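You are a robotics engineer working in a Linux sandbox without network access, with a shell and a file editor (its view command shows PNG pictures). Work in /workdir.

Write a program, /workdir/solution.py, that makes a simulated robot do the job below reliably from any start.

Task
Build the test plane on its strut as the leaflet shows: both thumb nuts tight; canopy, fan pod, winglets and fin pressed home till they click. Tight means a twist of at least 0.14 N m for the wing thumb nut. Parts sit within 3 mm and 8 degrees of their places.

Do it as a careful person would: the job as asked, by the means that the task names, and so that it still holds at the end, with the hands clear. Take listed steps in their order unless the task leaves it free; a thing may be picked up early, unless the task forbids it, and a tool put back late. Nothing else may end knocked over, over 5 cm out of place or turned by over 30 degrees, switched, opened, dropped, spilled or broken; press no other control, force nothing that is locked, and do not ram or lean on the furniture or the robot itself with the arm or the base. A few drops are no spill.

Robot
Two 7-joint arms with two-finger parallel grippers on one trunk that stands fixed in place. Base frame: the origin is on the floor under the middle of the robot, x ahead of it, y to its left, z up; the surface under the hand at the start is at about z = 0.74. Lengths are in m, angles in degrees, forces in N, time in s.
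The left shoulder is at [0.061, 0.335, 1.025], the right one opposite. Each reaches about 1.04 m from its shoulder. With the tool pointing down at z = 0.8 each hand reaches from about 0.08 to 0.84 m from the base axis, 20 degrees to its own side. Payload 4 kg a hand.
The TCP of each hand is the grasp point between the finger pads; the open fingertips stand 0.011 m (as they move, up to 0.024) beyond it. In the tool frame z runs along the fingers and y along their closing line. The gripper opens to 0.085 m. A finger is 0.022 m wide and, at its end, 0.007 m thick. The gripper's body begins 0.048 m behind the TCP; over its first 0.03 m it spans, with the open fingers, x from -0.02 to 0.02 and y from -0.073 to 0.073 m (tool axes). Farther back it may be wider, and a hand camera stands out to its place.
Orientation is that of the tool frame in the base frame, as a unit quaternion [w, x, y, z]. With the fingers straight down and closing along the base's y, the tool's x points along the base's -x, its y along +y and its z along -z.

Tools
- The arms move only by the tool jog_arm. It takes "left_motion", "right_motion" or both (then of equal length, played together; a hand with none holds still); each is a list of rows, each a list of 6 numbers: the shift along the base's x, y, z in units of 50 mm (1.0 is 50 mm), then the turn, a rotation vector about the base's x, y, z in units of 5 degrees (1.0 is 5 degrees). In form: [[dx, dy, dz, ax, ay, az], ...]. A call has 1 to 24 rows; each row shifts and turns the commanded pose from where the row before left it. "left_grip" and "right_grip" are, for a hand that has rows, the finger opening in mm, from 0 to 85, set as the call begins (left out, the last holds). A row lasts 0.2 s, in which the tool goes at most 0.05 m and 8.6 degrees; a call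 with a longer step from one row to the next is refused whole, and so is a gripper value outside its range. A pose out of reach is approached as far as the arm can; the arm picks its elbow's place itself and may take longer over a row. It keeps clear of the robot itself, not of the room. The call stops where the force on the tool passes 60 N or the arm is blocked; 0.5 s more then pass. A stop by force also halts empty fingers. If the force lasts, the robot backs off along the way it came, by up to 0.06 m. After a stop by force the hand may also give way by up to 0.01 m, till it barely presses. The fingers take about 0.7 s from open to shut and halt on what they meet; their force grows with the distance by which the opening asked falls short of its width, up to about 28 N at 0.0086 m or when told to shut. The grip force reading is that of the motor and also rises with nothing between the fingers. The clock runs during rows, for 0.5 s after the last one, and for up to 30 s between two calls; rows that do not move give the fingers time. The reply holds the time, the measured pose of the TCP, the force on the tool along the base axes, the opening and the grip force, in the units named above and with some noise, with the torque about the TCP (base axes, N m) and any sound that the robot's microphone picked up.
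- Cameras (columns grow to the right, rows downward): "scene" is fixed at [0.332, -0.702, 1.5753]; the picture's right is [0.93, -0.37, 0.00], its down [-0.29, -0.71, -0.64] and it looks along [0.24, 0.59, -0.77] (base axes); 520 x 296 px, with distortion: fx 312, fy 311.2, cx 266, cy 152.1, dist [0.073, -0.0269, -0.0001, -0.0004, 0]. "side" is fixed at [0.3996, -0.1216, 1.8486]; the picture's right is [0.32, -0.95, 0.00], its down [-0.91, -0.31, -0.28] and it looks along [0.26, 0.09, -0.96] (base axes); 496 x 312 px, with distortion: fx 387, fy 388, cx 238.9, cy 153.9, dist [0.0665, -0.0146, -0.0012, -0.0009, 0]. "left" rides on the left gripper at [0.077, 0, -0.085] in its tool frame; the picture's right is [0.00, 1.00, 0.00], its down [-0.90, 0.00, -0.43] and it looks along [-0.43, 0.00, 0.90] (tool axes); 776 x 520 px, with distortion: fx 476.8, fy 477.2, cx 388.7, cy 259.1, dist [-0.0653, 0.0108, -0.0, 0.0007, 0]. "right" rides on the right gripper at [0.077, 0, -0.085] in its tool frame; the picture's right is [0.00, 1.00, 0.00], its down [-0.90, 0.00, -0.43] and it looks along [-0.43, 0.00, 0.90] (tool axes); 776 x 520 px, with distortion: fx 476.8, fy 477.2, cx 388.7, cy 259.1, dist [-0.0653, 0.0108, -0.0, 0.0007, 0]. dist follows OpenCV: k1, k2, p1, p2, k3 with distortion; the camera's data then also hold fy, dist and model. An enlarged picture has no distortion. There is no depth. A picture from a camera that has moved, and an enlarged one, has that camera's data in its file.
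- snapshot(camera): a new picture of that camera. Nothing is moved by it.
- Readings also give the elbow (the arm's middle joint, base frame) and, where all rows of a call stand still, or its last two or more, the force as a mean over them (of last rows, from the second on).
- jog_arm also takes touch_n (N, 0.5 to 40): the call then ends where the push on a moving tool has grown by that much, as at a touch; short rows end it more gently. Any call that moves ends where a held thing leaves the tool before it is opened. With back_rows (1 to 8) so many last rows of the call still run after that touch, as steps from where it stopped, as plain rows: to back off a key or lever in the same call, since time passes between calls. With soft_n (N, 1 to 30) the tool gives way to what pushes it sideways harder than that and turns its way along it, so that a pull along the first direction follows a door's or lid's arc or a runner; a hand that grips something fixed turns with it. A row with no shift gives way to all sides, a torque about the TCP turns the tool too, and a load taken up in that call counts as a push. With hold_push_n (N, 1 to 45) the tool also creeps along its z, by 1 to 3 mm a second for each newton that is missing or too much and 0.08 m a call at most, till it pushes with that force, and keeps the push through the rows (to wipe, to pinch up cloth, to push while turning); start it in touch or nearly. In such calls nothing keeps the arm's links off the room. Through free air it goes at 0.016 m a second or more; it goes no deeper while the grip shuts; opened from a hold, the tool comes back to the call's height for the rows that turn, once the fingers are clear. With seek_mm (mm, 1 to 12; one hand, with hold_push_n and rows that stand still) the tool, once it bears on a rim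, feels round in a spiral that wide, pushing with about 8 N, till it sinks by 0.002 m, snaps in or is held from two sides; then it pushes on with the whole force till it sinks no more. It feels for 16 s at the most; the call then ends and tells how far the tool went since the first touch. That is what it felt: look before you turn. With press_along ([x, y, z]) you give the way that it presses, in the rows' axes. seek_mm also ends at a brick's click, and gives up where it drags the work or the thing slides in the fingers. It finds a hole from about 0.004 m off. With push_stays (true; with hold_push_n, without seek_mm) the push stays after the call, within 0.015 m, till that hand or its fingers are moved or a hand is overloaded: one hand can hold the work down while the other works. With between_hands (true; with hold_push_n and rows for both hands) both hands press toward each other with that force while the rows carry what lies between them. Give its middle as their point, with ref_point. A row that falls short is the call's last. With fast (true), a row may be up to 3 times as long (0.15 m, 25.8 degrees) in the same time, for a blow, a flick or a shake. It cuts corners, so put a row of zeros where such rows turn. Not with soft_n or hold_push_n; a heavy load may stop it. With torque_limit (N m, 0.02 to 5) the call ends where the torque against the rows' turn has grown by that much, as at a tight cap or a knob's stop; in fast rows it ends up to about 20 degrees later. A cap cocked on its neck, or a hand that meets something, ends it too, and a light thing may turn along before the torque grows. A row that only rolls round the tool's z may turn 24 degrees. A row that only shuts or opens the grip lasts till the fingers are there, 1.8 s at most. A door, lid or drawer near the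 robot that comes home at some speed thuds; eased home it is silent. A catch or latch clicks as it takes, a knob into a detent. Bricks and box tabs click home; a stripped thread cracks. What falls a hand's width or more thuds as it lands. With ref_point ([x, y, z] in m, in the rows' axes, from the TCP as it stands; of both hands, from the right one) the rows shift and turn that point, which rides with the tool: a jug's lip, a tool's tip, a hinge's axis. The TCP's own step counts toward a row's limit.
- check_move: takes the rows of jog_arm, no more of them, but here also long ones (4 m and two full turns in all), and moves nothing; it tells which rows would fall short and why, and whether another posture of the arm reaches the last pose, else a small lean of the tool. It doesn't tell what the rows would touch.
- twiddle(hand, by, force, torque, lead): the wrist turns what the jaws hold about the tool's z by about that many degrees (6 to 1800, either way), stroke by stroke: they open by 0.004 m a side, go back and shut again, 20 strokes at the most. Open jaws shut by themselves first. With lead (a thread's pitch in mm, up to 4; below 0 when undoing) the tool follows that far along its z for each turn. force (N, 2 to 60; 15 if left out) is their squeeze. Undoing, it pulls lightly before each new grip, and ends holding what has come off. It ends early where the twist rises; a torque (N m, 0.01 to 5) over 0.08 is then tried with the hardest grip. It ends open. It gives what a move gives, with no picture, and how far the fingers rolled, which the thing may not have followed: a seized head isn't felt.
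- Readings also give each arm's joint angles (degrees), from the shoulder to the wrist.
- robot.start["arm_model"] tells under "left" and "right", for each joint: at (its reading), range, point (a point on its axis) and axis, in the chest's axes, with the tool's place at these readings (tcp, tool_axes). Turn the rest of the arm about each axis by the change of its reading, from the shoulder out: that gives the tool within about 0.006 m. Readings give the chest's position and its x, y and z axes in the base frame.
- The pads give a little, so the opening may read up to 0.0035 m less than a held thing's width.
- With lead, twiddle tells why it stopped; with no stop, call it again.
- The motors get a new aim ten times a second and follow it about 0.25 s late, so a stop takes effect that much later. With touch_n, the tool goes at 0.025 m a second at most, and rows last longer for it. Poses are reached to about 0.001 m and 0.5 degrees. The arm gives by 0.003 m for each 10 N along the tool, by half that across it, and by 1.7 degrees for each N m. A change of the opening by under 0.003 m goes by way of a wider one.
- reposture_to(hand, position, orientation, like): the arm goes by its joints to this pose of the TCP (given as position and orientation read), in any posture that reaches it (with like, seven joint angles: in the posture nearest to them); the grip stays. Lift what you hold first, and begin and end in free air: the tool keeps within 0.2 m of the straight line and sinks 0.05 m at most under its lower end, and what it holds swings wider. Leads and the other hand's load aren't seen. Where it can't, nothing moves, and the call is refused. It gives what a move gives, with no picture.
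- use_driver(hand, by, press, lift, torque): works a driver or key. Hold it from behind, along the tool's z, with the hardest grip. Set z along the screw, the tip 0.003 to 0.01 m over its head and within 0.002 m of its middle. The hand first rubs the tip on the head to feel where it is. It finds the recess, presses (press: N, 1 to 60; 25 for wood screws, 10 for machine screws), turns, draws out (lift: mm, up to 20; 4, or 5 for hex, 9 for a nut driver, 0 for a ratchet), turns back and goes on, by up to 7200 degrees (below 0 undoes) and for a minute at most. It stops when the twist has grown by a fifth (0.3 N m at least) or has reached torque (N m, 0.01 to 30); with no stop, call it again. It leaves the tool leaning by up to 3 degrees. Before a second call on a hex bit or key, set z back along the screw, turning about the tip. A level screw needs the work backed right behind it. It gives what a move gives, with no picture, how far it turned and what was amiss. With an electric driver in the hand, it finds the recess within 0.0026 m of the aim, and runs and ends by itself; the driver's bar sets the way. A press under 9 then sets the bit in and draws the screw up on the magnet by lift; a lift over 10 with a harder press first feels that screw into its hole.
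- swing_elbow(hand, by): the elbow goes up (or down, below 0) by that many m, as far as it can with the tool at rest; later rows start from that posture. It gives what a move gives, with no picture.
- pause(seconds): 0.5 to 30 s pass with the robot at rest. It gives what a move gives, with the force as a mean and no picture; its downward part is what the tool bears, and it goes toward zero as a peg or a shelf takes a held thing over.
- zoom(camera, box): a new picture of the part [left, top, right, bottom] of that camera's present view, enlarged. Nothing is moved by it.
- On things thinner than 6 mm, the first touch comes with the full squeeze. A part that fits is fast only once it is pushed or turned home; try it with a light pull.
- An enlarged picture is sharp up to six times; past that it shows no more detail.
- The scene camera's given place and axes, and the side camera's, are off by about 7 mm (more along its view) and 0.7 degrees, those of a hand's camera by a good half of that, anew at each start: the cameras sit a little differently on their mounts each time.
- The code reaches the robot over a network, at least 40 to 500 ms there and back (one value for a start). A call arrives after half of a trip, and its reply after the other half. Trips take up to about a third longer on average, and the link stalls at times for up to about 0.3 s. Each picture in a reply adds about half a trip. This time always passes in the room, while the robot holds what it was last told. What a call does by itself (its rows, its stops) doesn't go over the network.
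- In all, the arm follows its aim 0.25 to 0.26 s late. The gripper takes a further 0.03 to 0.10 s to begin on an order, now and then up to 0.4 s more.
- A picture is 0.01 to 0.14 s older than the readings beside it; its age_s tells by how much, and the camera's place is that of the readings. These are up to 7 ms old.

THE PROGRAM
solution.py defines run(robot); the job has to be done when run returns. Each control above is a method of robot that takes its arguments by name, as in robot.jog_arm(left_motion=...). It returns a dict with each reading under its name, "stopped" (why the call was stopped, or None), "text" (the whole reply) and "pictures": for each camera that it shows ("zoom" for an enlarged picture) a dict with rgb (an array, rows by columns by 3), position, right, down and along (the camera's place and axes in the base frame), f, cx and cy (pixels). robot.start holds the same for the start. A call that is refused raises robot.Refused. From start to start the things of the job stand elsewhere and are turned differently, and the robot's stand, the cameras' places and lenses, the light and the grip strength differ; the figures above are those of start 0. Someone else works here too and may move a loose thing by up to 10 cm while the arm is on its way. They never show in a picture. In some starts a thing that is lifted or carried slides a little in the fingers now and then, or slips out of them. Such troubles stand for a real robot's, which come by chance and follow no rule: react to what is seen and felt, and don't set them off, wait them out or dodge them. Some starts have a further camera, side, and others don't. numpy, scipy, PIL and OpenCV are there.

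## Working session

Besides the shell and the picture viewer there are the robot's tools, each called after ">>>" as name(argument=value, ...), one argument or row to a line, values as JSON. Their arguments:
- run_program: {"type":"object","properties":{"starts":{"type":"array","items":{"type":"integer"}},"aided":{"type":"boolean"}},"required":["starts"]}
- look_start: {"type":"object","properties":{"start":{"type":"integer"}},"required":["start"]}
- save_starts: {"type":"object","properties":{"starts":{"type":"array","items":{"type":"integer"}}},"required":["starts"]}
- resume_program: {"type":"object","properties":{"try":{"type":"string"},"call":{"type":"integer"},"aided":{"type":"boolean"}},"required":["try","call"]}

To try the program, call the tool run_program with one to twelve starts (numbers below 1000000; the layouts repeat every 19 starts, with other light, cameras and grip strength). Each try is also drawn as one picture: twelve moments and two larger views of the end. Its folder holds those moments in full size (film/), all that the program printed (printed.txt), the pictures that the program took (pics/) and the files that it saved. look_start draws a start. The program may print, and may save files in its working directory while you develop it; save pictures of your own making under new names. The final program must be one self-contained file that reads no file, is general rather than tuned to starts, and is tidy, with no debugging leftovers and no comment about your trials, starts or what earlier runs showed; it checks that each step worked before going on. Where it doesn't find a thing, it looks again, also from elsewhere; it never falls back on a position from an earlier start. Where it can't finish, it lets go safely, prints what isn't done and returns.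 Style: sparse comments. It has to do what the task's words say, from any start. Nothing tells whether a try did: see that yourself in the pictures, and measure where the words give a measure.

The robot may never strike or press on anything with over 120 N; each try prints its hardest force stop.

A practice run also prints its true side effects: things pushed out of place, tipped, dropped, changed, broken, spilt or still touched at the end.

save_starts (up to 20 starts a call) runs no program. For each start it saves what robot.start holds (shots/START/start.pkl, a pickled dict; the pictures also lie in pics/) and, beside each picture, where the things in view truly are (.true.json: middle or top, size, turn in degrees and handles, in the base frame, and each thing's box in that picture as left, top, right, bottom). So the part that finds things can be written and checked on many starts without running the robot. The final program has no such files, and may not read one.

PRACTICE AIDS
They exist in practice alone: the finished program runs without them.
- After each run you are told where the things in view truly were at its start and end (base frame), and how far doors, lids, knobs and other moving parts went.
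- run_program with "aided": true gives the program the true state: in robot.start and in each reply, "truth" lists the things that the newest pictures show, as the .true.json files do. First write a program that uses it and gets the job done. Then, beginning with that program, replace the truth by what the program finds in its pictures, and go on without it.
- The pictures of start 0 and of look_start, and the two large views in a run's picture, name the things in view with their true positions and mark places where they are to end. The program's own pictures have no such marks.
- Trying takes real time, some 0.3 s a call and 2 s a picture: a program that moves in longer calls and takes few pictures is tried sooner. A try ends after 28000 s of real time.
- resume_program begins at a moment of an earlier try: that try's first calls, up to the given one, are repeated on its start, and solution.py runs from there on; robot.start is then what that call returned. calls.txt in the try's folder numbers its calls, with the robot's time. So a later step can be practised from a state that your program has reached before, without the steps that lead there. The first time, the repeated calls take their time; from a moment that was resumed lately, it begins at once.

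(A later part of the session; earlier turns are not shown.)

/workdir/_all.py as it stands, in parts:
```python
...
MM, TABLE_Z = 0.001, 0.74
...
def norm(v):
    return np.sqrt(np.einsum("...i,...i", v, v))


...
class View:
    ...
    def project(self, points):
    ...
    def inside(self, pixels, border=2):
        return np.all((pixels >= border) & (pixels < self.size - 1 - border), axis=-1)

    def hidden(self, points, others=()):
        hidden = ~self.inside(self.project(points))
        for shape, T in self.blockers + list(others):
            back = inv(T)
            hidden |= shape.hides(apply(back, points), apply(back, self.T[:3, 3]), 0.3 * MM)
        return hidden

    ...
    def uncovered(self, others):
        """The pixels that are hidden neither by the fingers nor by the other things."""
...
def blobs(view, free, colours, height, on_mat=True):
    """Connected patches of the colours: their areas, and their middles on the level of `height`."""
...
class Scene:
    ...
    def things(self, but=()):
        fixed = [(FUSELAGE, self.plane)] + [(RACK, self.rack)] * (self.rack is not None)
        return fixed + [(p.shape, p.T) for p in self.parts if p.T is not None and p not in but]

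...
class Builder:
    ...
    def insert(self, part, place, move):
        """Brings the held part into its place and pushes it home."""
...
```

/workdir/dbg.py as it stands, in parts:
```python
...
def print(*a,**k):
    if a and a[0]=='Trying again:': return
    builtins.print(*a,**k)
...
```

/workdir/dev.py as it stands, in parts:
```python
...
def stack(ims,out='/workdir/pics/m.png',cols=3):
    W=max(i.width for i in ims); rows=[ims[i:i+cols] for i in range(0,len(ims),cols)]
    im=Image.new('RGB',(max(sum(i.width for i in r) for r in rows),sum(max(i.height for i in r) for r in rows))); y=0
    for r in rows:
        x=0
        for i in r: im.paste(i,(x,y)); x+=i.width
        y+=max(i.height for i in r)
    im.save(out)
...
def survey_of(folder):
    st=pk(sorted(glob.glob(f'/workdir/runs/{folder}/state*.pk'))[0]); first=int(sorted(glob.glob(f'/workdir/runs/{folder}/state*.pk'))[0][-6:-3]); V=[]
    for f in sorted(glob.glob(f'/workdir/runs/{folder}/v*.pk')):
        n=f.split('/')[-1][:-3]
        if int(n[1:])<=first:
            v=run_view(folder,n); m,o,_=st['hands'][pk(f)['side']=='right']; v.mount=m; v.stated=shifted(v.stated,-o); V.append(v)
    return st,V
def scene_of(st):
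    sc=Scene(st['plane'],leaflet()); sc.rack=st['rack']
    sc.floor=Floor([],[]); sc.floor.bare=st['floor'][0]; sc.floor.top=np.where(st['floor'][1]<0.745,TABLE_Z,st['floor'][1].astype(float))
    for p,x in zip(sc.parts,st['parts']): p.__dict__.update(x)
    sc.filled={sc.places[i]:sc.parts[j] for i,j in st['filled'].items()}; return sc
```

```bash
cd /workdir && sed -n '340,360p' runs/033_start55/log.txt | cut -c1-330; grep -h "seek_mm" runs/03[23]*/log.txt runs/028*/log.txt | cut -c1-420; echo; for r in runs/03[23]*/log.txt; do grep -A9 "hold thumb nut" $r | grep "^#\|hold" | cut -c1-190; done | head -90
```

```text
   fit check thumb nut score 0.95 n56 moved [1.1 1.4 0. ] [0. 0. 0.]
   alike 0.89 369
#200 t452 jog_ r touch_n=4 motion=9 -> [ 580.4 -165.3  774.5] tilt0 F [0.0, 0.4, 0.7] w33.5 J [ 12. -83.]
#201 t453 jog_ r touch_n=4 motion=2 -> [ 579.9 -165.9  770. ] tilt0 F [0.4, -0.6, -0.4] w33.5 J [ 12. -83.]
#202 t454 jog_ r motion=1 -> [ 579.4 -164.6  768.7] tilt0 F [-0.2, -0.3, -0.2] w33.5 J [ 12. -83.]
#203 t454 jog_ r motion=1 -> [ 579.5 -164.7  768.8] tilt0 F [0.4, 0.9, 0.8] w33.5 J [ 12. -83.]
#204 t455 jog_ r motion=1 -> [ 579.9 -163.3  767.5] tilt0 F [0.6, -0.6, 0.4] w33.5 J [ 12. -83.]
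#205 t457 jog_ r motion=3 grip=0.0 -> [ 579.9 -163.4  767.6] tilt0 F [-0.5, 0.1, -0.1] w19.1 J [ 12. -83.]
#206 t462 jog_ r motion=20 -> [635.8  -7.6 971.6] tilt0 F [-0.1, -0.4, -0.5] w19.1 J [ -3. -16.]
#207 t463 jog_ r motion=4 -> [635.7  -7.7 892. ] tilt0 F [-0.6, -0.3, -0.8] w19.1 J [ -4. -16.]
#208 picture v208 zoom
   hold thumb nut  [-0.9 -0.  -0. ] [-0.  0. -0.] true ([-0.1, 0.3, 0.3], 1, 0)
   fit aligned joined score 0.69 n712 moved [ 0.2 -1.1  0. ] [-0.  0. -0.]
#209 t465 jog_ r touch_n=8 motion=2 -> [637.6  -7.9 874.2] tilt0 F [0.8, 0.2, -0.8] w19.1 J [ -4. -15.]
#210 t467 jog_ r touch_n=4 motion=6 -> [637.8  -7.7 867.1] tilt0 F [0.2, 0.3, 0.6] w18.4 J [ -4. -15.] stopped in row 6 (right hand): TOUCH; 
#211 t468 jog_ r touch_n=8 motion=1 -> [638.2  -7.8 873.6] tilt0 F [0.4, 0.5, -0.5] w18.4 J [ -4. -15.]
#212 t470 jog_ r touch_n=4 motion=6 -> [638.8  -8.7 867.3] tilt0 F [-0.2, 0.6, 0.5] w18.4 J [ -4. -15.] stopped in row 5 (right hand): TOUCH; 
#213 t487 jog_ r hold_push_n=8 press_along=[0.0, -0.0, -1.0] seek_mm=2.5 motion=6 -> [636.  -15.  862.8] tilt2 F [0.9, 0.2, 0.8] w18.4 J [ -5. -13.] the right tool went since the first touch: [-0.003, -0.0066, -0.0043] stopped in row 6 (right hand): it sank and bears again, or is held from two sides; 
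#214 t488 jog_ r motion=1 grip=28.0 -> [636.  -15.4 862.5] tilt2 F [-0.6, 0.6, 0.7] w28.0 J [ -5. -13.]
#215 t490 jog_ r motion=6 -> [636.9 -14.3 932.7] tilt0 F [0.0, -0.2, 0.4] w28.0 J [ -3. -15.]
#216 picture v216 zoom
#101 t217 jog_ r hold_push_n=8 press_along=[0.0, -0.0, -1.0] seek_mm=2.5 motion=6 -> [625.4 193.2 852.2] tilt20 F [0.4, 0.1, 0.2] w24.0 J [-4. 56.] the right tool went since the first touch: [-0.0007, -0.0008, -0.0143] stopped in row 6 (right hand): it sank and bears again, or is held from two sides; 
#218 t452 jog_ l hold_push_n=8 press_along=[-0.0, -0.0, -1.0] seek_mm=2.5 motion=6 -> [587.3 143.9 861.2] tilt1 F [0.8, 0.1, -0.4] w18.6 J [ 15. -10.] the left tool went since the first touch: [-0.0007, 0.0005, -0.0068] stopped in row 6 (left hand): it sank and bears again, or is held from two sides; 
#359 t828 jog_ r hold_push_n=8 press_along=[-0.0, -0.01, -1.0] seek_mm=2.5 motion=6 -> [483.4 133.9 865. ] tilt0 F [0.8, 0.1, 0.2] w4.0 J [-9. 39.] the right tool went since the first touch: [-0.0014, -0.003, -0.0068] heard: snap stopped in row 6 (right hand): it sank and bears again, or is held from two sides; 
#377 t863 jog_ l hold_push_n=8 press_along=[-0.0, -0.01, -1.0] seek_mm=2.5 motion=6 -> [622.  139.3 879.4] tilt1 F [-0.8, -0.5, 0.3] w29.6 J [  -8. -112.] the left tool went since the first touch: [-0.0003, -0.0003, -0.006] stopped in row 6 (left hand): it sank and bears again, or is held from two sides; 
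#386 t879 jog_ l hold_push_n=8 press_along=[-0.0, -0.01, -1.0] seek_mm=2.5 motion=6 -> [621.7 138.7 879.3] tilt0 F [-0.4, 1.3, 0.8] w29.6 J [  -7. -112.] the left tool went since the first touch: [-0.0024, -0.0011, -0.0089] stopped in row 6 (left hand): it sank and bears again, or is held from two sides; 
#54 t148 jog_ r hold_push_n=8 press_along=[0.0, -0.0, -1.0] seek_mm=2.5 motion=6 -> [624.7 161.9 852.3] tilt15 F [0.3, -0.5, 0.4] w22.0 J [-5. 56.] the right tool went since the first touch: [-0.0011, -0.0008, -0.0096] stopped in row 6 (right hand): it sank and bears again, or is held from two sides; 
#109 t264 jog_ r hold_push_n=8 press_along=[0.0, -0.0, -1.0] seek_mm=2.5 motion=6 -> [624.6 -14.  848. ] tilt1 F [1.2, -1.0, 0.9] w12.1 J [-12.  55.] the right tool went since the first touch: [-0.0007, -0.0005, -0.013] stopped in row 6 (right hand): it sank and bears again, or is held from two sides; 
#128 t304 jog_ r hold_push_n=8 press_along=[0.0, -0.0, -1.0] seek_mm=2.5 motion=6 -> [625.6 -46.8 847.4] tilt10 F [0.2, -0.7, -0.2] w12.2 J [-7. 54.] the right tool went since the first touch: [-0.0004, -0.0002, -0.0133] stopped in row 6 (right hand): it sank and bears again, or is held from two sides; 
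#240 t579 jog_ l hold_push_n=8 press_along=[0.0, -0.0, -1.0] seek_mm=2.5 motion=6 -> [586.8  44.1 861.6] tilt0 F [-0.2, -0.6, 0.5] w18.1 J [  0. -28.] the left tool went since the first touch: [-0.0009, 0.0005, -0.0053] stopped in row 6 (left hand): it sank and bears again, or is held from two sides; 
#235 t516 jog_ l hold_push_n=8 press_along=[-0.0, -0.0, -1.0] seek_mm=2.5 motion=6 -> [587.  -55.9 861.6] tilt0 F [0.6, -0.3, -0.1] w18.3 J [  6. -34.] the left tool went since the first touch: [-0.0024, 0.0, -0.0056] stopped in row 6 (left hand): it sank and bears again, or is held from two sides; 
#395 t910 jog_ r hold_push_n=8 press_along=[0.0, -0.0, -1.0] seek_mm=2.5 motion=6 -> [624.8 -59.4 879. ] tilt1 F [0.4, -0.4, -0.3] w29.5 J [-14.  58.] the right tool went since the first touch: [-0.0001, -0.0012, -0.0071] heard: snap stopped in row 6 (right hand): it sank and bears again, or is held from two sides; 
#412 t940 jog_ r hold_push_n=8 press_along=[-0.0, -0.0, -1.0] seek_mm=2.5 motion=6 -> [ 625.3 -176.7  846.8] tilt0 F [-0.6, 0.1, 0.0] w9.8 J [-2. 74.] the right tool went since the first touch: [-0.0002, -0.0008, -0.0073] stopped in row 6 (right hand): it sank and bears again, or is held from two sides; 
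#166 t382 jog_ r hold_push_n=8 press_along=[0.0, 0.0, -1.0] seek_mm=2.5 motion=6 -> [624.3 -63.3 846.3] tilt1 F [0.6, 0.0, -0.1] w12.0 J [-9. 60.] the right tool went since the first touch: [-0.0007, -0.0022, -0.0153] stopped in row 6 (right hand): it sank and bears again, or is held from two sides; 
#365 t952 jog_ r hold_push_n=8 press_along=[0.0, 0.0, -1.0] seek_mm=2.5 motion=6 -> [ 623.9 -100.9  846.6] tilt2 F [0.7, 0.6, -0.4] w11.7 J [-17.  58.] the right tool went since the first touch: [-0.0015, -0.0007, 0.0003] stopped in row 6 (right hand): it sank and bears again, or is held from two sides; 
#456 t1147 jog_ r hold_push_n=8 press_along=[0.0, 0.0, -1.0] seek_mm=2.5 motion=6 -> [586.3  -5.8 861.3] tilt0 F [0.2, 0.4, 1.1] w18.6 J [ -4. -33.] the right tool went since the first touch: [-0.0023, -0.0008, -0.0057] stopped in row 6 (right hand): it sank and bears again, or is held from two sides; 
#684 t1702 jog_ r hold_push_n=8 press_along=[-0.0, 0.0, -1.0] seek_mm=2.5 motion=6 -> [766.9 -24.1 862.3] tilt35 F [-4.0, 1.2, 8.6] w3.7 J [  -9. -100.] the right tool went since the first touch: [0.0022, -0.0001, -0.0003]
#69 t152 jog_ r hold_push_n=8 press_along=[0.0, 0.0, -1.0] seek_mm=2.5 motion=6 -> [674.8  79.5 851.6] tilt10 F [1.0, 0.5, -1.0] w22.8 J [16. 64.] the right tool went since the first touch: [-0.0009, -0.0004, -0.0139] stopped in row 6 (right hand): it sank and bears again, or is held from two sides; 
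#74 t190 jog_ l hold_push_n=8 press_along=[0.0, -0.0, -1.0] seek_mm=2.5 motion=6 -> [674.9  82.7 850.2] tilt1 F [-3.9, 6.0, 4.5] w22.8 J [   8. -109.] the left tool went since the first touch: [-0.0004, -0.001, 0.0002]
#109 t259 jog_ r hold_push_n=8 press_along=[0.0, -0.0, -1.0] seek_mm=2.5 motion=6 -> [675.3 -64.  846.4] tilt0 F [-0.3, -1.0, 0.3] w12.0 J [-3. 66.] the right tool went since the first touch: [-0.0007, -0.0002, -0.0132] stopped in row 6 (right hand): it sank and bears again, or is held from two sides; 
#213 t487 jog_ r hold_push_n=8 press_along=[0.0, -0.0, -1.0] seek_mm=2.5 motion=6 -> [636.  -15.  862.8] tilt2 F [0.9, 0.2, 0.8] w18.4 J [ -5. -13.] the right tool went since the first touch: [-0.003, -0.0066, -0.0043] stopped in row 6 (right hand): it sank and bears again, or is held from two sides; 
#267 t615 jog_ r hold_push_n=8 press_along=[0.0, -0.0, -1.0] seek_mm=2.5 motion=6 -> [638.5  -7.2 864.1] tilt10 F [-1.1, 0.4, -1.3] w18.3 J [  1. -54.] the right tool went since the first touch: [-0.0004, -0.0002, -0.0008] stopped in row 6 (right hand): it sank and bears again, or is held from two sides; 
#442 t1040 jog_ r hold_push_n=8 press_along=[-0.0, 0.02, -1.0] seek_mm=2.5 motion=6 -> [674.7  -9.6 879.2] tilt1 F [-0.2, -0.7, 0.9] w29.8 J [  14. -113.] the right tool went since the first touch: [-0.0007, 0.0042, -0.0096] heard: snap stopped in row 6 (right hand): it sank and bears again, or is held from two sides; 
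#216 t476 jog_ r hold_push_n=8 press_along=[0.0, -0.0, -1.0] seek_mm=2.5 motion=6 -> [586.6  44.7 861.4] tilt1 F [-0.3, -1.0, 0.0] w18.5 J [ -3. -37.] the right tool went since the first touch: [-0.0019, 0.0021, -0.0065] stopped in row 6 (right hand): it sank and bears again, or is held from two sides; 
#237 t526 jog_ l hold_push_n=8 press_along=[0.0, -0.0, -1.0] seek_mm=2.5 motion=6 -> [662.1  43.9 860.7] tilt1 F [-0.1, 0.4, 0.7] w18.5 J [  5. -23.] the left tool went since the first touch: [-0.0013, -0.0031, -0.0072] stopped in row 6 (left hand): it sank and bears again, or is held from two sides; 
#353 t853 jog_ r hold_push_n=8 press_along=[-0.0, 0.0, -1.0] seek_mm=2.5 motion=6 -> [763.5  23.1 866.9] tilt25 F [1.1, -0.3, 0.2] w20.9 J [  3. -14.] the right tool went since the first touch: [-0.0007, -0.0008, -0.0047] heard: snap stopped in row 6 (right hand): it sank and bears again, or is held from two sides; 
#384 t911 jog_ r hold_push_n=8 press_along=[-0.0, 0.0, -1.0] seek_mm=2.5 motion=6 -> [625.6  40.4 880.2] tilt0 F [0.8, 0.4, 0.7] w30.0 J [-4. 56.] the right tool went since the first touch: [-0.0006, -0.0022, -0.0091] heard: snap stopped in row 6 (right hand): it sank and bears again, or is held from two sides; 
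#100 t253 jog_ r hold_push_n=8 press_along=[-0.0, -0.0, -1.0] seek_mm=2.5 motion=6 -> [675.2  79.  851.5] tilt10 F [-2.8, -1.1, 8.7] w22.7 J [-11.  58.] the right tool went since the first touch: [-0.0002, -0.0008, 0.0]
#119 t299 jog_ r hold_push_n=8 press_along=[-0.0, -0.0, -1.0] seek_mm=2.5 motion=6 -> [675.4  43.4 851.9] tilt14 F [0.0, 3.5, 1.2] w24.1 J [-15.  61.] the right tool went since the first touch: [-0.0002, -0.0001, 0.0]
#171 t390 jog_ r hold_push_n=8 press_along=[-0.0, -0.0, -1.0] seek_mm=2.5 motion=6 -> [ 673.9 -100.8  846.2] tilt1 F [1.6, -0.3, 0.0] w11.9 J [-12.  64.] the right tool went since the first touch: [-0.0006, -0.0023, -0.0153] stopped in row 6 (right hand): it sank and bears again, or is held from two sides; 
#237 t526 jog_ r hold_push_n=8 press_along=[-0.0, -0.0, -1.0] seek_mm=2.5 motion=6 -> [ 656.5 -190.3  846. ] tilt16 F [0.6, 1.1, 1.3] w40.0 J [  4. -16.] the right tool went since the first touch: [-0.0029, -0.0013, -0.0079] stopped in row 6 (right hand): it sank and bears again, or is held from two sides; 
#281 t612 jog_ r hold_push_n=8 press_along=[-0.0, -0.0, -1.0] seek_mm=2.5 motion=6 -> [636.7  -6.  862.9] tilt0 F [-0.9, 1.2, -0.8] w18.2 J [ -8. -32.] the right tool went since the first touch: [-0.0008, -0.0001, -0.0052] stopped in row 6 (right hand): it sank and bears again, or is held from two sides; 
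#464 t1063 jog_ r hold_push_n=8 press_along=[-0.0, -0.0, -1.0] seek_mm=2.5 motion=6 -> [ 673.8 -126.7  847.2] tilt1 F [1.1, 0.4, -1.0] w10.1 J [-17.  64.] the right tool went since the first touch: [-0.0013, -0.0011, 0.0001] stopped in row 6 (right hand): it sank and bears again, or is held from two sides; 
#55 t141 jog_ r hold_push_n=8 press_along=[-0.0, -0.0, -1.0] seek_mm=2.5 motion=6 -> [624.6  15.9 850.4] tilt1 F [-0.6, -0.5, 0.6] w21.8 J [-16.  51.] the right tool went since the first touch: [-0.0015, -0.001, -0.0099] stopped in row 6 (right hand): it sank and bears again, or is held from two sides; 
#73 t175 jog_ r hold_push_n=8 press_along=[-0.0, -0.0, -1.0] seek_mm=2.5 motion=6 -> [625.3 -17.3 850. ] tilt0 F [0.8, -1.1, -0.2] w22.9 J [-16.  54.] the right tool went since the first touch: [-0.0007, -0.0005, -0.0154] stopped in row 6 (right hand): it sank and bears again, or is held from two sides; 
#92 t211 jog_ r hold_push_n=8 press_along=[-0.0, -0.0, -1.0] seek_mm=2.5 motion=6 -> [624.9 -59.4 851.9] tilt35 F [0.8, 0.0, 1.0] w24.2 J [  0. -73.] the right tool went since the first touch: [0.001, 0.0012, -0.0145] stopped in row 6 (right hand): it sank and bears again, or is held from two sides; 
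#201 t427 jog_ r hold_push_n=8 press_along=[-0.0, -0.0, -1.0] seek_mm=2.5 motion=6 -> [ 623.5 -289.4  843.2] tilt1 F [0.5, -0.1, -0.7] w40.1 J [-3. -7.] the right tool went since the first touch: [-0.0022, 0.0014, -0.0083] stopped in row 6 (right hand): it sank and bears again, or is held from two sides; 
#462 t1027 jog_ r hold_push_n=8 press_along=[-0.0, -0.0, -1.0] seek_mm=2.5 motion=6 -> [ 624.  -228.1  847.8] tilt2 F [-0.2, 0.0, 0.3] w10.0 J [-6. 76.] the right tool went since the first touch: [-0.0017, -0.0003, 0.0001] stopped in row 6 (right hand): it sank and bears again, or is held from two sides; 
#104 t233 jog_ l hold_push_n=8 press_along=[0.0, -0.0, -1.0] seek_mm=2.5 motion=6 -> [675.5  32.5 850. ] tilt0 F [-0.4, 0.5, 0.9] w22.9 J [-1. 64.] the left tool went since the first touch: [-0.0002, 0.0001, -0.0155] stopped in row 6 (left hand): it sank and bears again, or is held from two sides; 
#124 t268 jog_ r hold_push_n=8 press_along=[0.0, -0.0, -1.0] seek_mm=2.5 motion=6 -> [675.4  -2.1 849.9] tilt0 F [0.7, 0.6, 0.1] w24.1 J [  11. -115.] the right tool went since the first touch: [-0.0027, 0.0008, -0.0175] stopped in row 6 (right hand): it sank and bears again, or is held from two sides; 

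   hold thumb nut  [-0.7 -0.  -0. ] [-0.  0.  0.] true ([0.4, -0.4, 0.3], 0, 0)
#214 t443 jog_ l touch_n=8 motion=2 -> [587.7 143.6 872.3] tilt0 F [-0.8, -0.4, -0.7] w20.1 J [ 16. -11.]
#215 t445 jog_ l touch_n=4 motion=6 -> [588.2 143.4 868.2] tilt0 F [-0.3, -0.4, 1.0] w20.1 J [ 16. -11.] stopped in row 4 (left hand): TOUCH; 
#216 t446 jog_ l touch_n=8 motion=1 -> [587.7 143.6 872.7] tilt0 F [-0.3, 0.0, -0.2] w20.1 J [ 16. -10.]
#217 t447 jog_ l touch_n=4 motion=6 -> [588.  143.4 868.2] tilt0 F [-1.0, 0.8, 0.7] w20.1 J [ 16. -10.] stopped in row 5 (left hand): TOUCH; 
#218 t452 jog_ l hold_push_n=8 press_along=[-0.0, -0.0, -1.0] seek_mm=2.5 motion=6 -> [587.3 143.9 861.2] tilt1 F [0.8, 0.1, -0.4] w18.6 J [ 15. -10.] the left tool went since the first touc
#219 t453 jog_ l motion=1 grip=28.0 -> [587.3 143.9 861.2] tilt1 F [0.2, 0.1, -0.5] w27.9 J [ 15. -10.]
#220 t455 jog_ l motion=6 -> [587.5 144.3 931.3] tilt0 F [-0.3, 0.4, 0.0] w27.9 J [ 16. -12.]
#221 picture v221 zoom
   hold thumb nut  [-0.8  0.1 -0. ] [ 0.  0. -0.] true ([0.4, 0.2, -0.6], 1, 0)
#233 t479 jog_ l touch_n=8 motion=2 -> [663.3 143.6 872.8] tilt0 F [0.5, 0.5, -0.8] w18.2 J [ -0. -17.]
#234 t481 jog_ l touch_n=4 motion=6 -> [663.1 143.7 867.1] tilt0 F [0.2, 0.6, -0.1] w18.2 J [ -0. -17.] stopped in row 5 (left hand): TOUCH; 
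#235 t483 jog_ l hold_push_n=8 press_along=[0.0, 0.0, -1.0] motion=6 -> [662.7 144.  862.5] tilt0 F [-3.9, 2.1, 7.7] w18.2 J [ -0. -17.]
#236 t484 jog_ l motion=1 grip=28.0 -> [662.6 144.1 862.4] tilt0 F [0.2, -0.1, 0.2] w28.1 J [ -0. -17.]
#237 t486 jog_ l motion=6 -> [662.6 143.8 927.5] tilt0 F [0.3, -1.1, 0.0] w28.1 J [ -0. -17.]
#238 picture v238 zoom
   hold thumb nut  [ 0.7 -0.8  0. ] [ 0. -0.  0.] true ([1.3, -0.2, -0.7], 0, 0)
#236 t570 jog_ l touch_n=8 motion=2 -> [589.1  45.8 871.7] tilt0 F [-0.2, -1.4, 1.3] w18.1 J [  0. -28.]
#237 t572 jog_ l touch_n=4 motion=6 -> [587.5  44.6 866.6] tilt0 F [-0.6, -0.3, 0.6] w18.1 J [  0. -28.] stopped in row 5 (left hand): TOUCH; 
#238 t574 jog_ l touch_n=8 motion=1 -> [587.7  44.9 872.4] tilt0 F [0.7, -0.2, -0.2] w18.1 J [  0. -28.]
#239 t576 jog_ l touch_n=4 motion=6 -> [587.6  43.9 867. ] tilt0 F [-1.0, 1.0, 0.1] w18.1 J [  0. -28.] stopped in row 5 (left hand): TOUCH; 
#240 t579 jog_ l hold_push_n=8 press_along=[0.0, -0.0, -1.0] seek_mm=2.5 motion=6 -> [586.8  44.1 861.6] tilt0 F [-0.2, -0.6, 0.5] w18.1 J [  0. -28.] the left tool went since the first touc
#241 t581 jog_ l motion=1 grip=28.0 -> [586.8  44.2 861.5] tilt0 F [0.6, -0.2, -0.2] w28.0 J [  0. -28.]
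#242 t583 jog_ l motion=6 -> [587.1  45.3 931.8] tilt0 F [-0.2, 0.3, 0.2] w28.0 J [  0. -28.]
#243 picture v243 zoom
   hold thumb nut  [-1.7  0.  -0. ] [-0.  0. -0.] true ([-0.3, -0.4, -0.7], 1, 0)
#258 t623 jog_ r touch_n=8 motion=2 -> [662.4  44.1 874.1] tilt5 F [0.5, 0.1, -0.9] w18.9 J [-1. 60.]
#259 t626 jog_ r touch_n=4 motion=6 -> [663.   43.6 862.9] tilt5 F [2.0, -0.3, -0.6] w18.9 J [-1. 60.]
#260 t627 jog_ r motion=1 grip=28.0 -> [662.   44.2 863.1] tilt5 F [0.2, 0.5, -0.4] w27.6 J [-1. 60.]
#261 t629 jog_ r motion=6 -> [660.7  37.9 933.1] tilt5 F [-0.6, -0.4, -0.1] w27.6 J [-1. 60.]
#262 picture v262 zoom
   hold thumb nut  [-1. -1. -0.] [-0. -0.  0.] true ([0.7, 0.4, 0.0], 1, 0)
#175 t382 jog_ r touch_n=2 motion=3 -> [402.  -81.6 772.6] tilt0 F [-0.1, -0.2, -0.2] w18.7 J [  5. -74.]
#176 t385 jog_ r touch_n=1.5 motion=7 -> [402.  -81.8 766.7] tilt0 F [-0.5, -0.1, 0.4] w18.7 J [  5. -74.] stopped in row 7 (right hand): TOUCH; 
#177 t386 jog_ r motion=1 grip=34.0 -> [401.9 -81.8 766.6] tilt0 F [0.4, -0.3, 0.2] w33.6 J [  5. -74.]
#178 t388 jog_ r motion=6 -> [404.5 -83.1 836.6] tilt0 F [0.5, 0.0, -0.4] w33.6 J [  7. -75.]
#179 picture v179 zoom
   hold thumb nut  [-1.2  0.4 -0. ] [0. 0. 0.] true ([0.2, -0.3, -0.2], 1, 0)
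#231 t507 jog_ l touch_n=8 motion=2 -> [588.4 -54.8 873.3] tilt0 F [-0.9, -0.1, -0.4] w19.0 J [  6. -34.]
#232 t509 jog_ l touch_n=4 motion=6 -> [588.6 -56.7 867.5] tilt0 F [-0.2, 0.1, 0.3] w19.0 J [  6. -34.] stopped in row 5 (left hand): TOUCH; 
#233 t510 jog_ l touch_n=8 motion=1 -> [588.6 -56.5 872.3] tilt0 F [0.7, 0.0, -0.6] w19.0 J [  6. -34.]
#234 t512 jog_ l touch_n=4 motion=6 -> [589.4 -55.9 867.5] tilt0 F [0.5, -0.1, 0.0] w19.0 J [  6. -34.] stopped in row 5 (left hand): TOUCH; 
#235 t516 jog_ l hold_push_n=8 press_along=[-0.0, -0.0, -1.0] seek_mm=2.5 motion=6 -> [587.  -55.9 861.6] tilt0 F [0.6, -0.3, -0.1] w18.3 J [  6. -34.] the left tool went since the first tou
#236 t518 jog_ l motion=1 grip=28.0 -> [587.  -55.8 861.5] tilt0 F [0.1, 0.1, 0.1] w27.4 J [  6. -34.]
#237 t519 jog_ l motion=6 -> [586.2 -55.3 931.5] tilt0 F [0.4, 0.5, 0.8] w27.4 J [  6. -34.]
#238 picture v238 zoom
   hold thumb nut  [-0.4 -1.   0. ] [ 0.  0. -0.] true ([1.2, 0.4, 0.3], 1, 0)
#250 t546 jog_ r touch_n=8 motion=2 -> [664.5 -56.5 876.1] tilt0 F [-0.4, -0.1, 0.8] w19.9 J [ -4. -26.]
#251 t549 jog_ r touch_n=4 motion=6 -> [663.8 -55.6 869.4] tilt0 F [-0.1, 0.4, -0.8] w19.9 J [ -4. -26.] stopped in row 6 (right hand): TOUCH; 
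#252 t550 jog_ r touch_n=8 motion=1 -> [663.9 -55.7 874.7] tilt0 F [-0.5, -0.1, 0.0] w19.9 J [ -4. -26.]
#253 t551 jog_ r touch_n=4 motion=6 -> [663.2 -55.8 864.4] tilt0 F [-0.7, 0.4, 0.4] w19.9 J [ -4. -26.] stopped in row 6 (right hand): TOUCH; 
#254 t552 jog_ r motion=1 grip=28.0 -> [663.2 -55.8 864.4] tilt0 F [-0.1, 0.1, 0.4] w27.7 J [ -4. -26.]
#255 t554 jog_ r motion=6 -> [663.7 -54.2 935.4] tilt0 F [-0.1, -0.4, 0.3] w27.7 J [ -4. -26.]
#256 picture v256 zoom
   hold thumb nut  [-0.9 -0.  -0. ] [-0. -0.  0.] true ([0.6, -0.0, 0.0], 1, 0)
#452 t1138 jog_ r touch_n=8 motion=2 -> [587.9  -5.  871. ] tilt0 F [0.6, -0.6, 0.2] w18.7 J [ -4. -33.]
#453 t1140 jog_ r touch_n=4 motion=6 -> [587.8  -5.1 867.1] tilt0 F [0.7, 0.2, 1.3] w18.7 J [ -4. -33.] stopped in row 5 (right hand): TOUCH; 
#454 t1141 jog_ r touch_n=8 motion=1 -> [587.9  -4.7 872.6] tilt0 F [0.3, -0.1, 0.0] w18.7 J [ -4. -33.]
#455 t1142 jog_ r touch_n=4 motion=6 -> [588.3  -5.1 867.1] tilt0 F [-0.3, -0.2, 0.1] w18.7 J [ -4. -33.] stopped in row 5 (right hand): TOUCH; 
#456 t1147 jog_ r hold_push_n=8 press_along=[0.0, 0.0, -1.0] seek_mm=2.5 motion=6 -> [586.3  -5.8 861.3] tilt0 F [0.2, 0.4, 1.1] w18.6 J [ -4. -33.] the right tool went since the first touch
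#457 t1148 jog_ r motion=1 grip=28.0 -> [586.2  -5.9 861.2] tilt0 F [0.6, -0.3, 0.9] w27.5 J [ -4. -33.]
#458 t1150 jog_ r motion=6 -> [585.2  -5.7 930.3] tilt0 F [-0.6, -0.3, -0.2] w27.5 J [ -4. -33.]
#459 picture v459 zoom
   hold thumb nut  [ 0.1 -0.9 -0. ] [ 0. -0. -0.] true ([0.4, 0.4, -0.7], 1, 0)
#501 t1251 jog_ r touch_n=8 motion=2 -> [661.9  -5.4 873.5] tilt5 F [-1.4, 0.2, 0.3] w19.1 J [ -2. 133.]
#502 t1253 jog_ r touch_n=4 motion=6 -> [662.5  -5.7 863. ] tilt5 F [0.9, -0.8, 0.5] w18.7 J [ -2. 133.] stopped in row 6 (right hand): TOUCH; 
#503 t1254 jog_ r motion=1 grip=28.0 -> [662.5  -5.7 862.9] tilt5 F [0.9, 0.7, -0.1] w27.5 J [ -2. 133.]
#504 t1256 jog_ r motion=6 -> [658.4  -5.  933.1] tilt5 F [0.1, -0.5, -0.4] w27.5 J [ -3. 133.]
#505 picture v505 zoom
   hold thumb nut  [-0.9 -0.  -0. ] [-0.  0. -0.] true ([-0.1, 0.3, 0.3], 1, 0)
#209 t465 jog_ r touch_n=8 motion=2 -> [637.6  -7.9 874.2] tilt0 F [0.8, 0.2, -0.8] w19.1 J [ -4. -15.]
#210 t467 jog_ r touch_n=4 motion=6 -> [637.8  -7.7 867.1] tilt0 F [0.2, 0.3, 0.6] w18.4 J [ -4. -15.] stopped in row 6 (right hand): TOUCH; 
#211 t468 jog_ r touch_n=8 motion=1 -> [638.2  -7.8 873.6] tilt0 F [0.4, 0.5, -0.5] w18.4 J [ -4. -15.]
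#212 t470 jog_ r touch_n=4 motion=6 -> [638.8  -8.7 867.3] tilt0 F [-0.2, 0.6, 0.5] w18.4 J [ -4. -15.] stopped in row 5 (right hand): TOUCH; 
#213 t487 jog_ r hold_push_n=8 press_along=[0.0, -0.0, -1.0] seek_mm=2.5 motion=6 -> [636.  -15.  862.8] tilt2 F [0.9, 0.2, 0.8] w18.4 J [ -5. -13.] the right tool went since the first touch
#214 t488 jog_ r motion=1 grip=28.0 -> [636.  -15.4 862.5] tilt2 F [-0.6, 0.6, 0.7] w28.0 J [ -5. -13.]
#215 t490 jog_ r motion=6 -> [636.9 -14.3 932.7] tilt0 F [0.0, -0.2, 0.4] w28.0 J [ -3. -15.]
#216 picture v216 zoom
   hold thumb nut  [ 0.1  0.1 -0. ] [ 0. -0. -0.] true ([0.5, -0.1, 0.7], 1, 0)
#263 t603 jog_ r touch_n=8 motion=2 -> [640.8  -6.2 873. ] tilt10 F [0.8, 0.1, -0.4] w18.3 J [  2. -54.]
#264 t605 jog_ r touch_n=4 motion=6 -> [640.9  -6.3 870.4] tilt10 F [-0.5, -0.8, -0.3] w18.3 J [  2. -54.] stopped in row 4 (right hand): TOUCH; 
#265 t606 jog_ r touch_n=8 motion=1 -> [640.4  -6.1 874.8] tilt10 F [1.2, -0.4, -0.3] w18.3 J [  2. -54.]
#266 t607 jog_ r touch_n=4 motion=6 -> [640.7  -6.5 870.5] tilt10 F [0.4, 0.4, 0.2] w18.3 J [  2. -54.] stopped in row 5 (right hand): TOUCH; 
#267 t615 jog_ r hold_push_n=8 press_along=[0.0, -0.0, -1.0] seek_mm=2.5 motion=6 -> [638.5  -7.2 864.1] tilt10 F [-1.1, 0.4, -1.3] w18.3 J [  1. -54.] the right tool went since the first to
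#268 t616 jog_ r motion=1 grip=28.0 -> [638.5  -7.2 864.1] tilt10 F [-0.4, -0.6, 0.7] w28.2 J [  1. -54.]
#269 t618 jog_ r motion=6 -> [648.8 -14.9 932.8] tilt10 F [-0.4, -0.5, -0.2] w28.2 J [  2. -56.]
#270 picture v270 zoom
   hold thumb nut  [-0.6  0.2 -0. ] [ 0. -0.  0.] true ([-0.2, 0.5, 0.1], 0, 0)
#282 t643 jog_ r touch_n=8 motion=2 -> [713.1  -5.6 873.2] tilt5 F [1.0, 0.2, 0.1] w19.6 J [3. 5.]
#283 t645 jog_ r touch_n=4 motion=6 -> [711.3  -6.6 863.2] tilt5 F [1.5, 1.8, -0.6] w19.6 J [3. 5.]
```

```bash
cd /workdir && for r in runs/028*/log.txt runs/03[23]*/log.txt; do echo $r $(grep -c "heard: snap" $r) $(grep "recognise.*False" $r | head -3 | cut -c1-40); done; cat > /tmp/s1.py <<'E'
import sys; sys.path.insert(0,'/workdir')
from dev import *
ims=[]
for folder,kind,c in (('028_start38','nose weight',[0.581,-0.482,0.751]),('033_start52','servo',[0.43,-0.482,0.755])):
    st,V=survey_of(folder); sc=scene_of(st); c=np.array(c)
    part=[p for p in sc.parts if p.kind==kind and p.T is None][0]
    for v in V:
        px=v.project(c)
        if v.inside(px):
            free=v.uncovered(sc.things())
            bl=[(round(a/part.shape.size,2),np.round(p*1000)) for a,p in blobs(v,free,{s.colour for s in part.shape.solids},TABLE_Z+12*MM) if norm(p-c)<0.03]
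            print(folder,v.name,np.round(px),v.hidden(c[None]),bl,norm(c-st['plane'][:3,3]))
            x,y=px.astype(int); im=Image.fromarray(v.rgb).crop((x-40,y-40,x+40,y+40)).resize((240,240),Image.NEAREST)
            pal=np.array([[60,140,140],[255,255,255],[40,40,40],[200,170,100],[0,0,150],[0,200,0],[255,0,0],[255,128,0],[255,255,0]],np.uint8)
            ims+=[im,Image.fromarray(pal[v.colours]).crop((x-40,y-40,x+40,y+40)).resize((240,240),Image.NEAREST)]
stack(ims,cols=6)
E
python3 /tmp/s1.py
```

```text
runs/028_start38/log.txt 5 recognise nose weight 14 () {} False 0
runs/028_start42/log.txt 5
runs/028_start44/log.txt 5
runs/028_start47/log.txt 0
runs/032_start47/log.txt 5
runs/032_start49/log.txt 5
runs/033_start51/log.txt 5
runs/033_start52/log.txt 1 recognise servo 14 () {} False 2.2s
runs/033_start53/log.txt 0
runs/033_start55/log.txt 5
runs/033_start56/log.txt 5
028_start38 v002 [596. 298.] [False] [] 0.4858128259665134
028_start38 v007 [592. 171.] [False] [] 0.4858128259665134
028_start38 v009 [575. 468.] [ True] [] 0.4858128259665134
028_start38 v035 [766. 417.] [ True] [] 0.4858128259665134
033_start52 v002 [603. 441.] [ True] [] 0.5149903996699919
033_start52 v007 [582. 340.] [ True] [(np.float64(0.04), array([ 440., -477.,  752.]))] 0.5149903996699919
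033_start52 v035 [757. 484.] [ True] [] 0.5149903996699919
```

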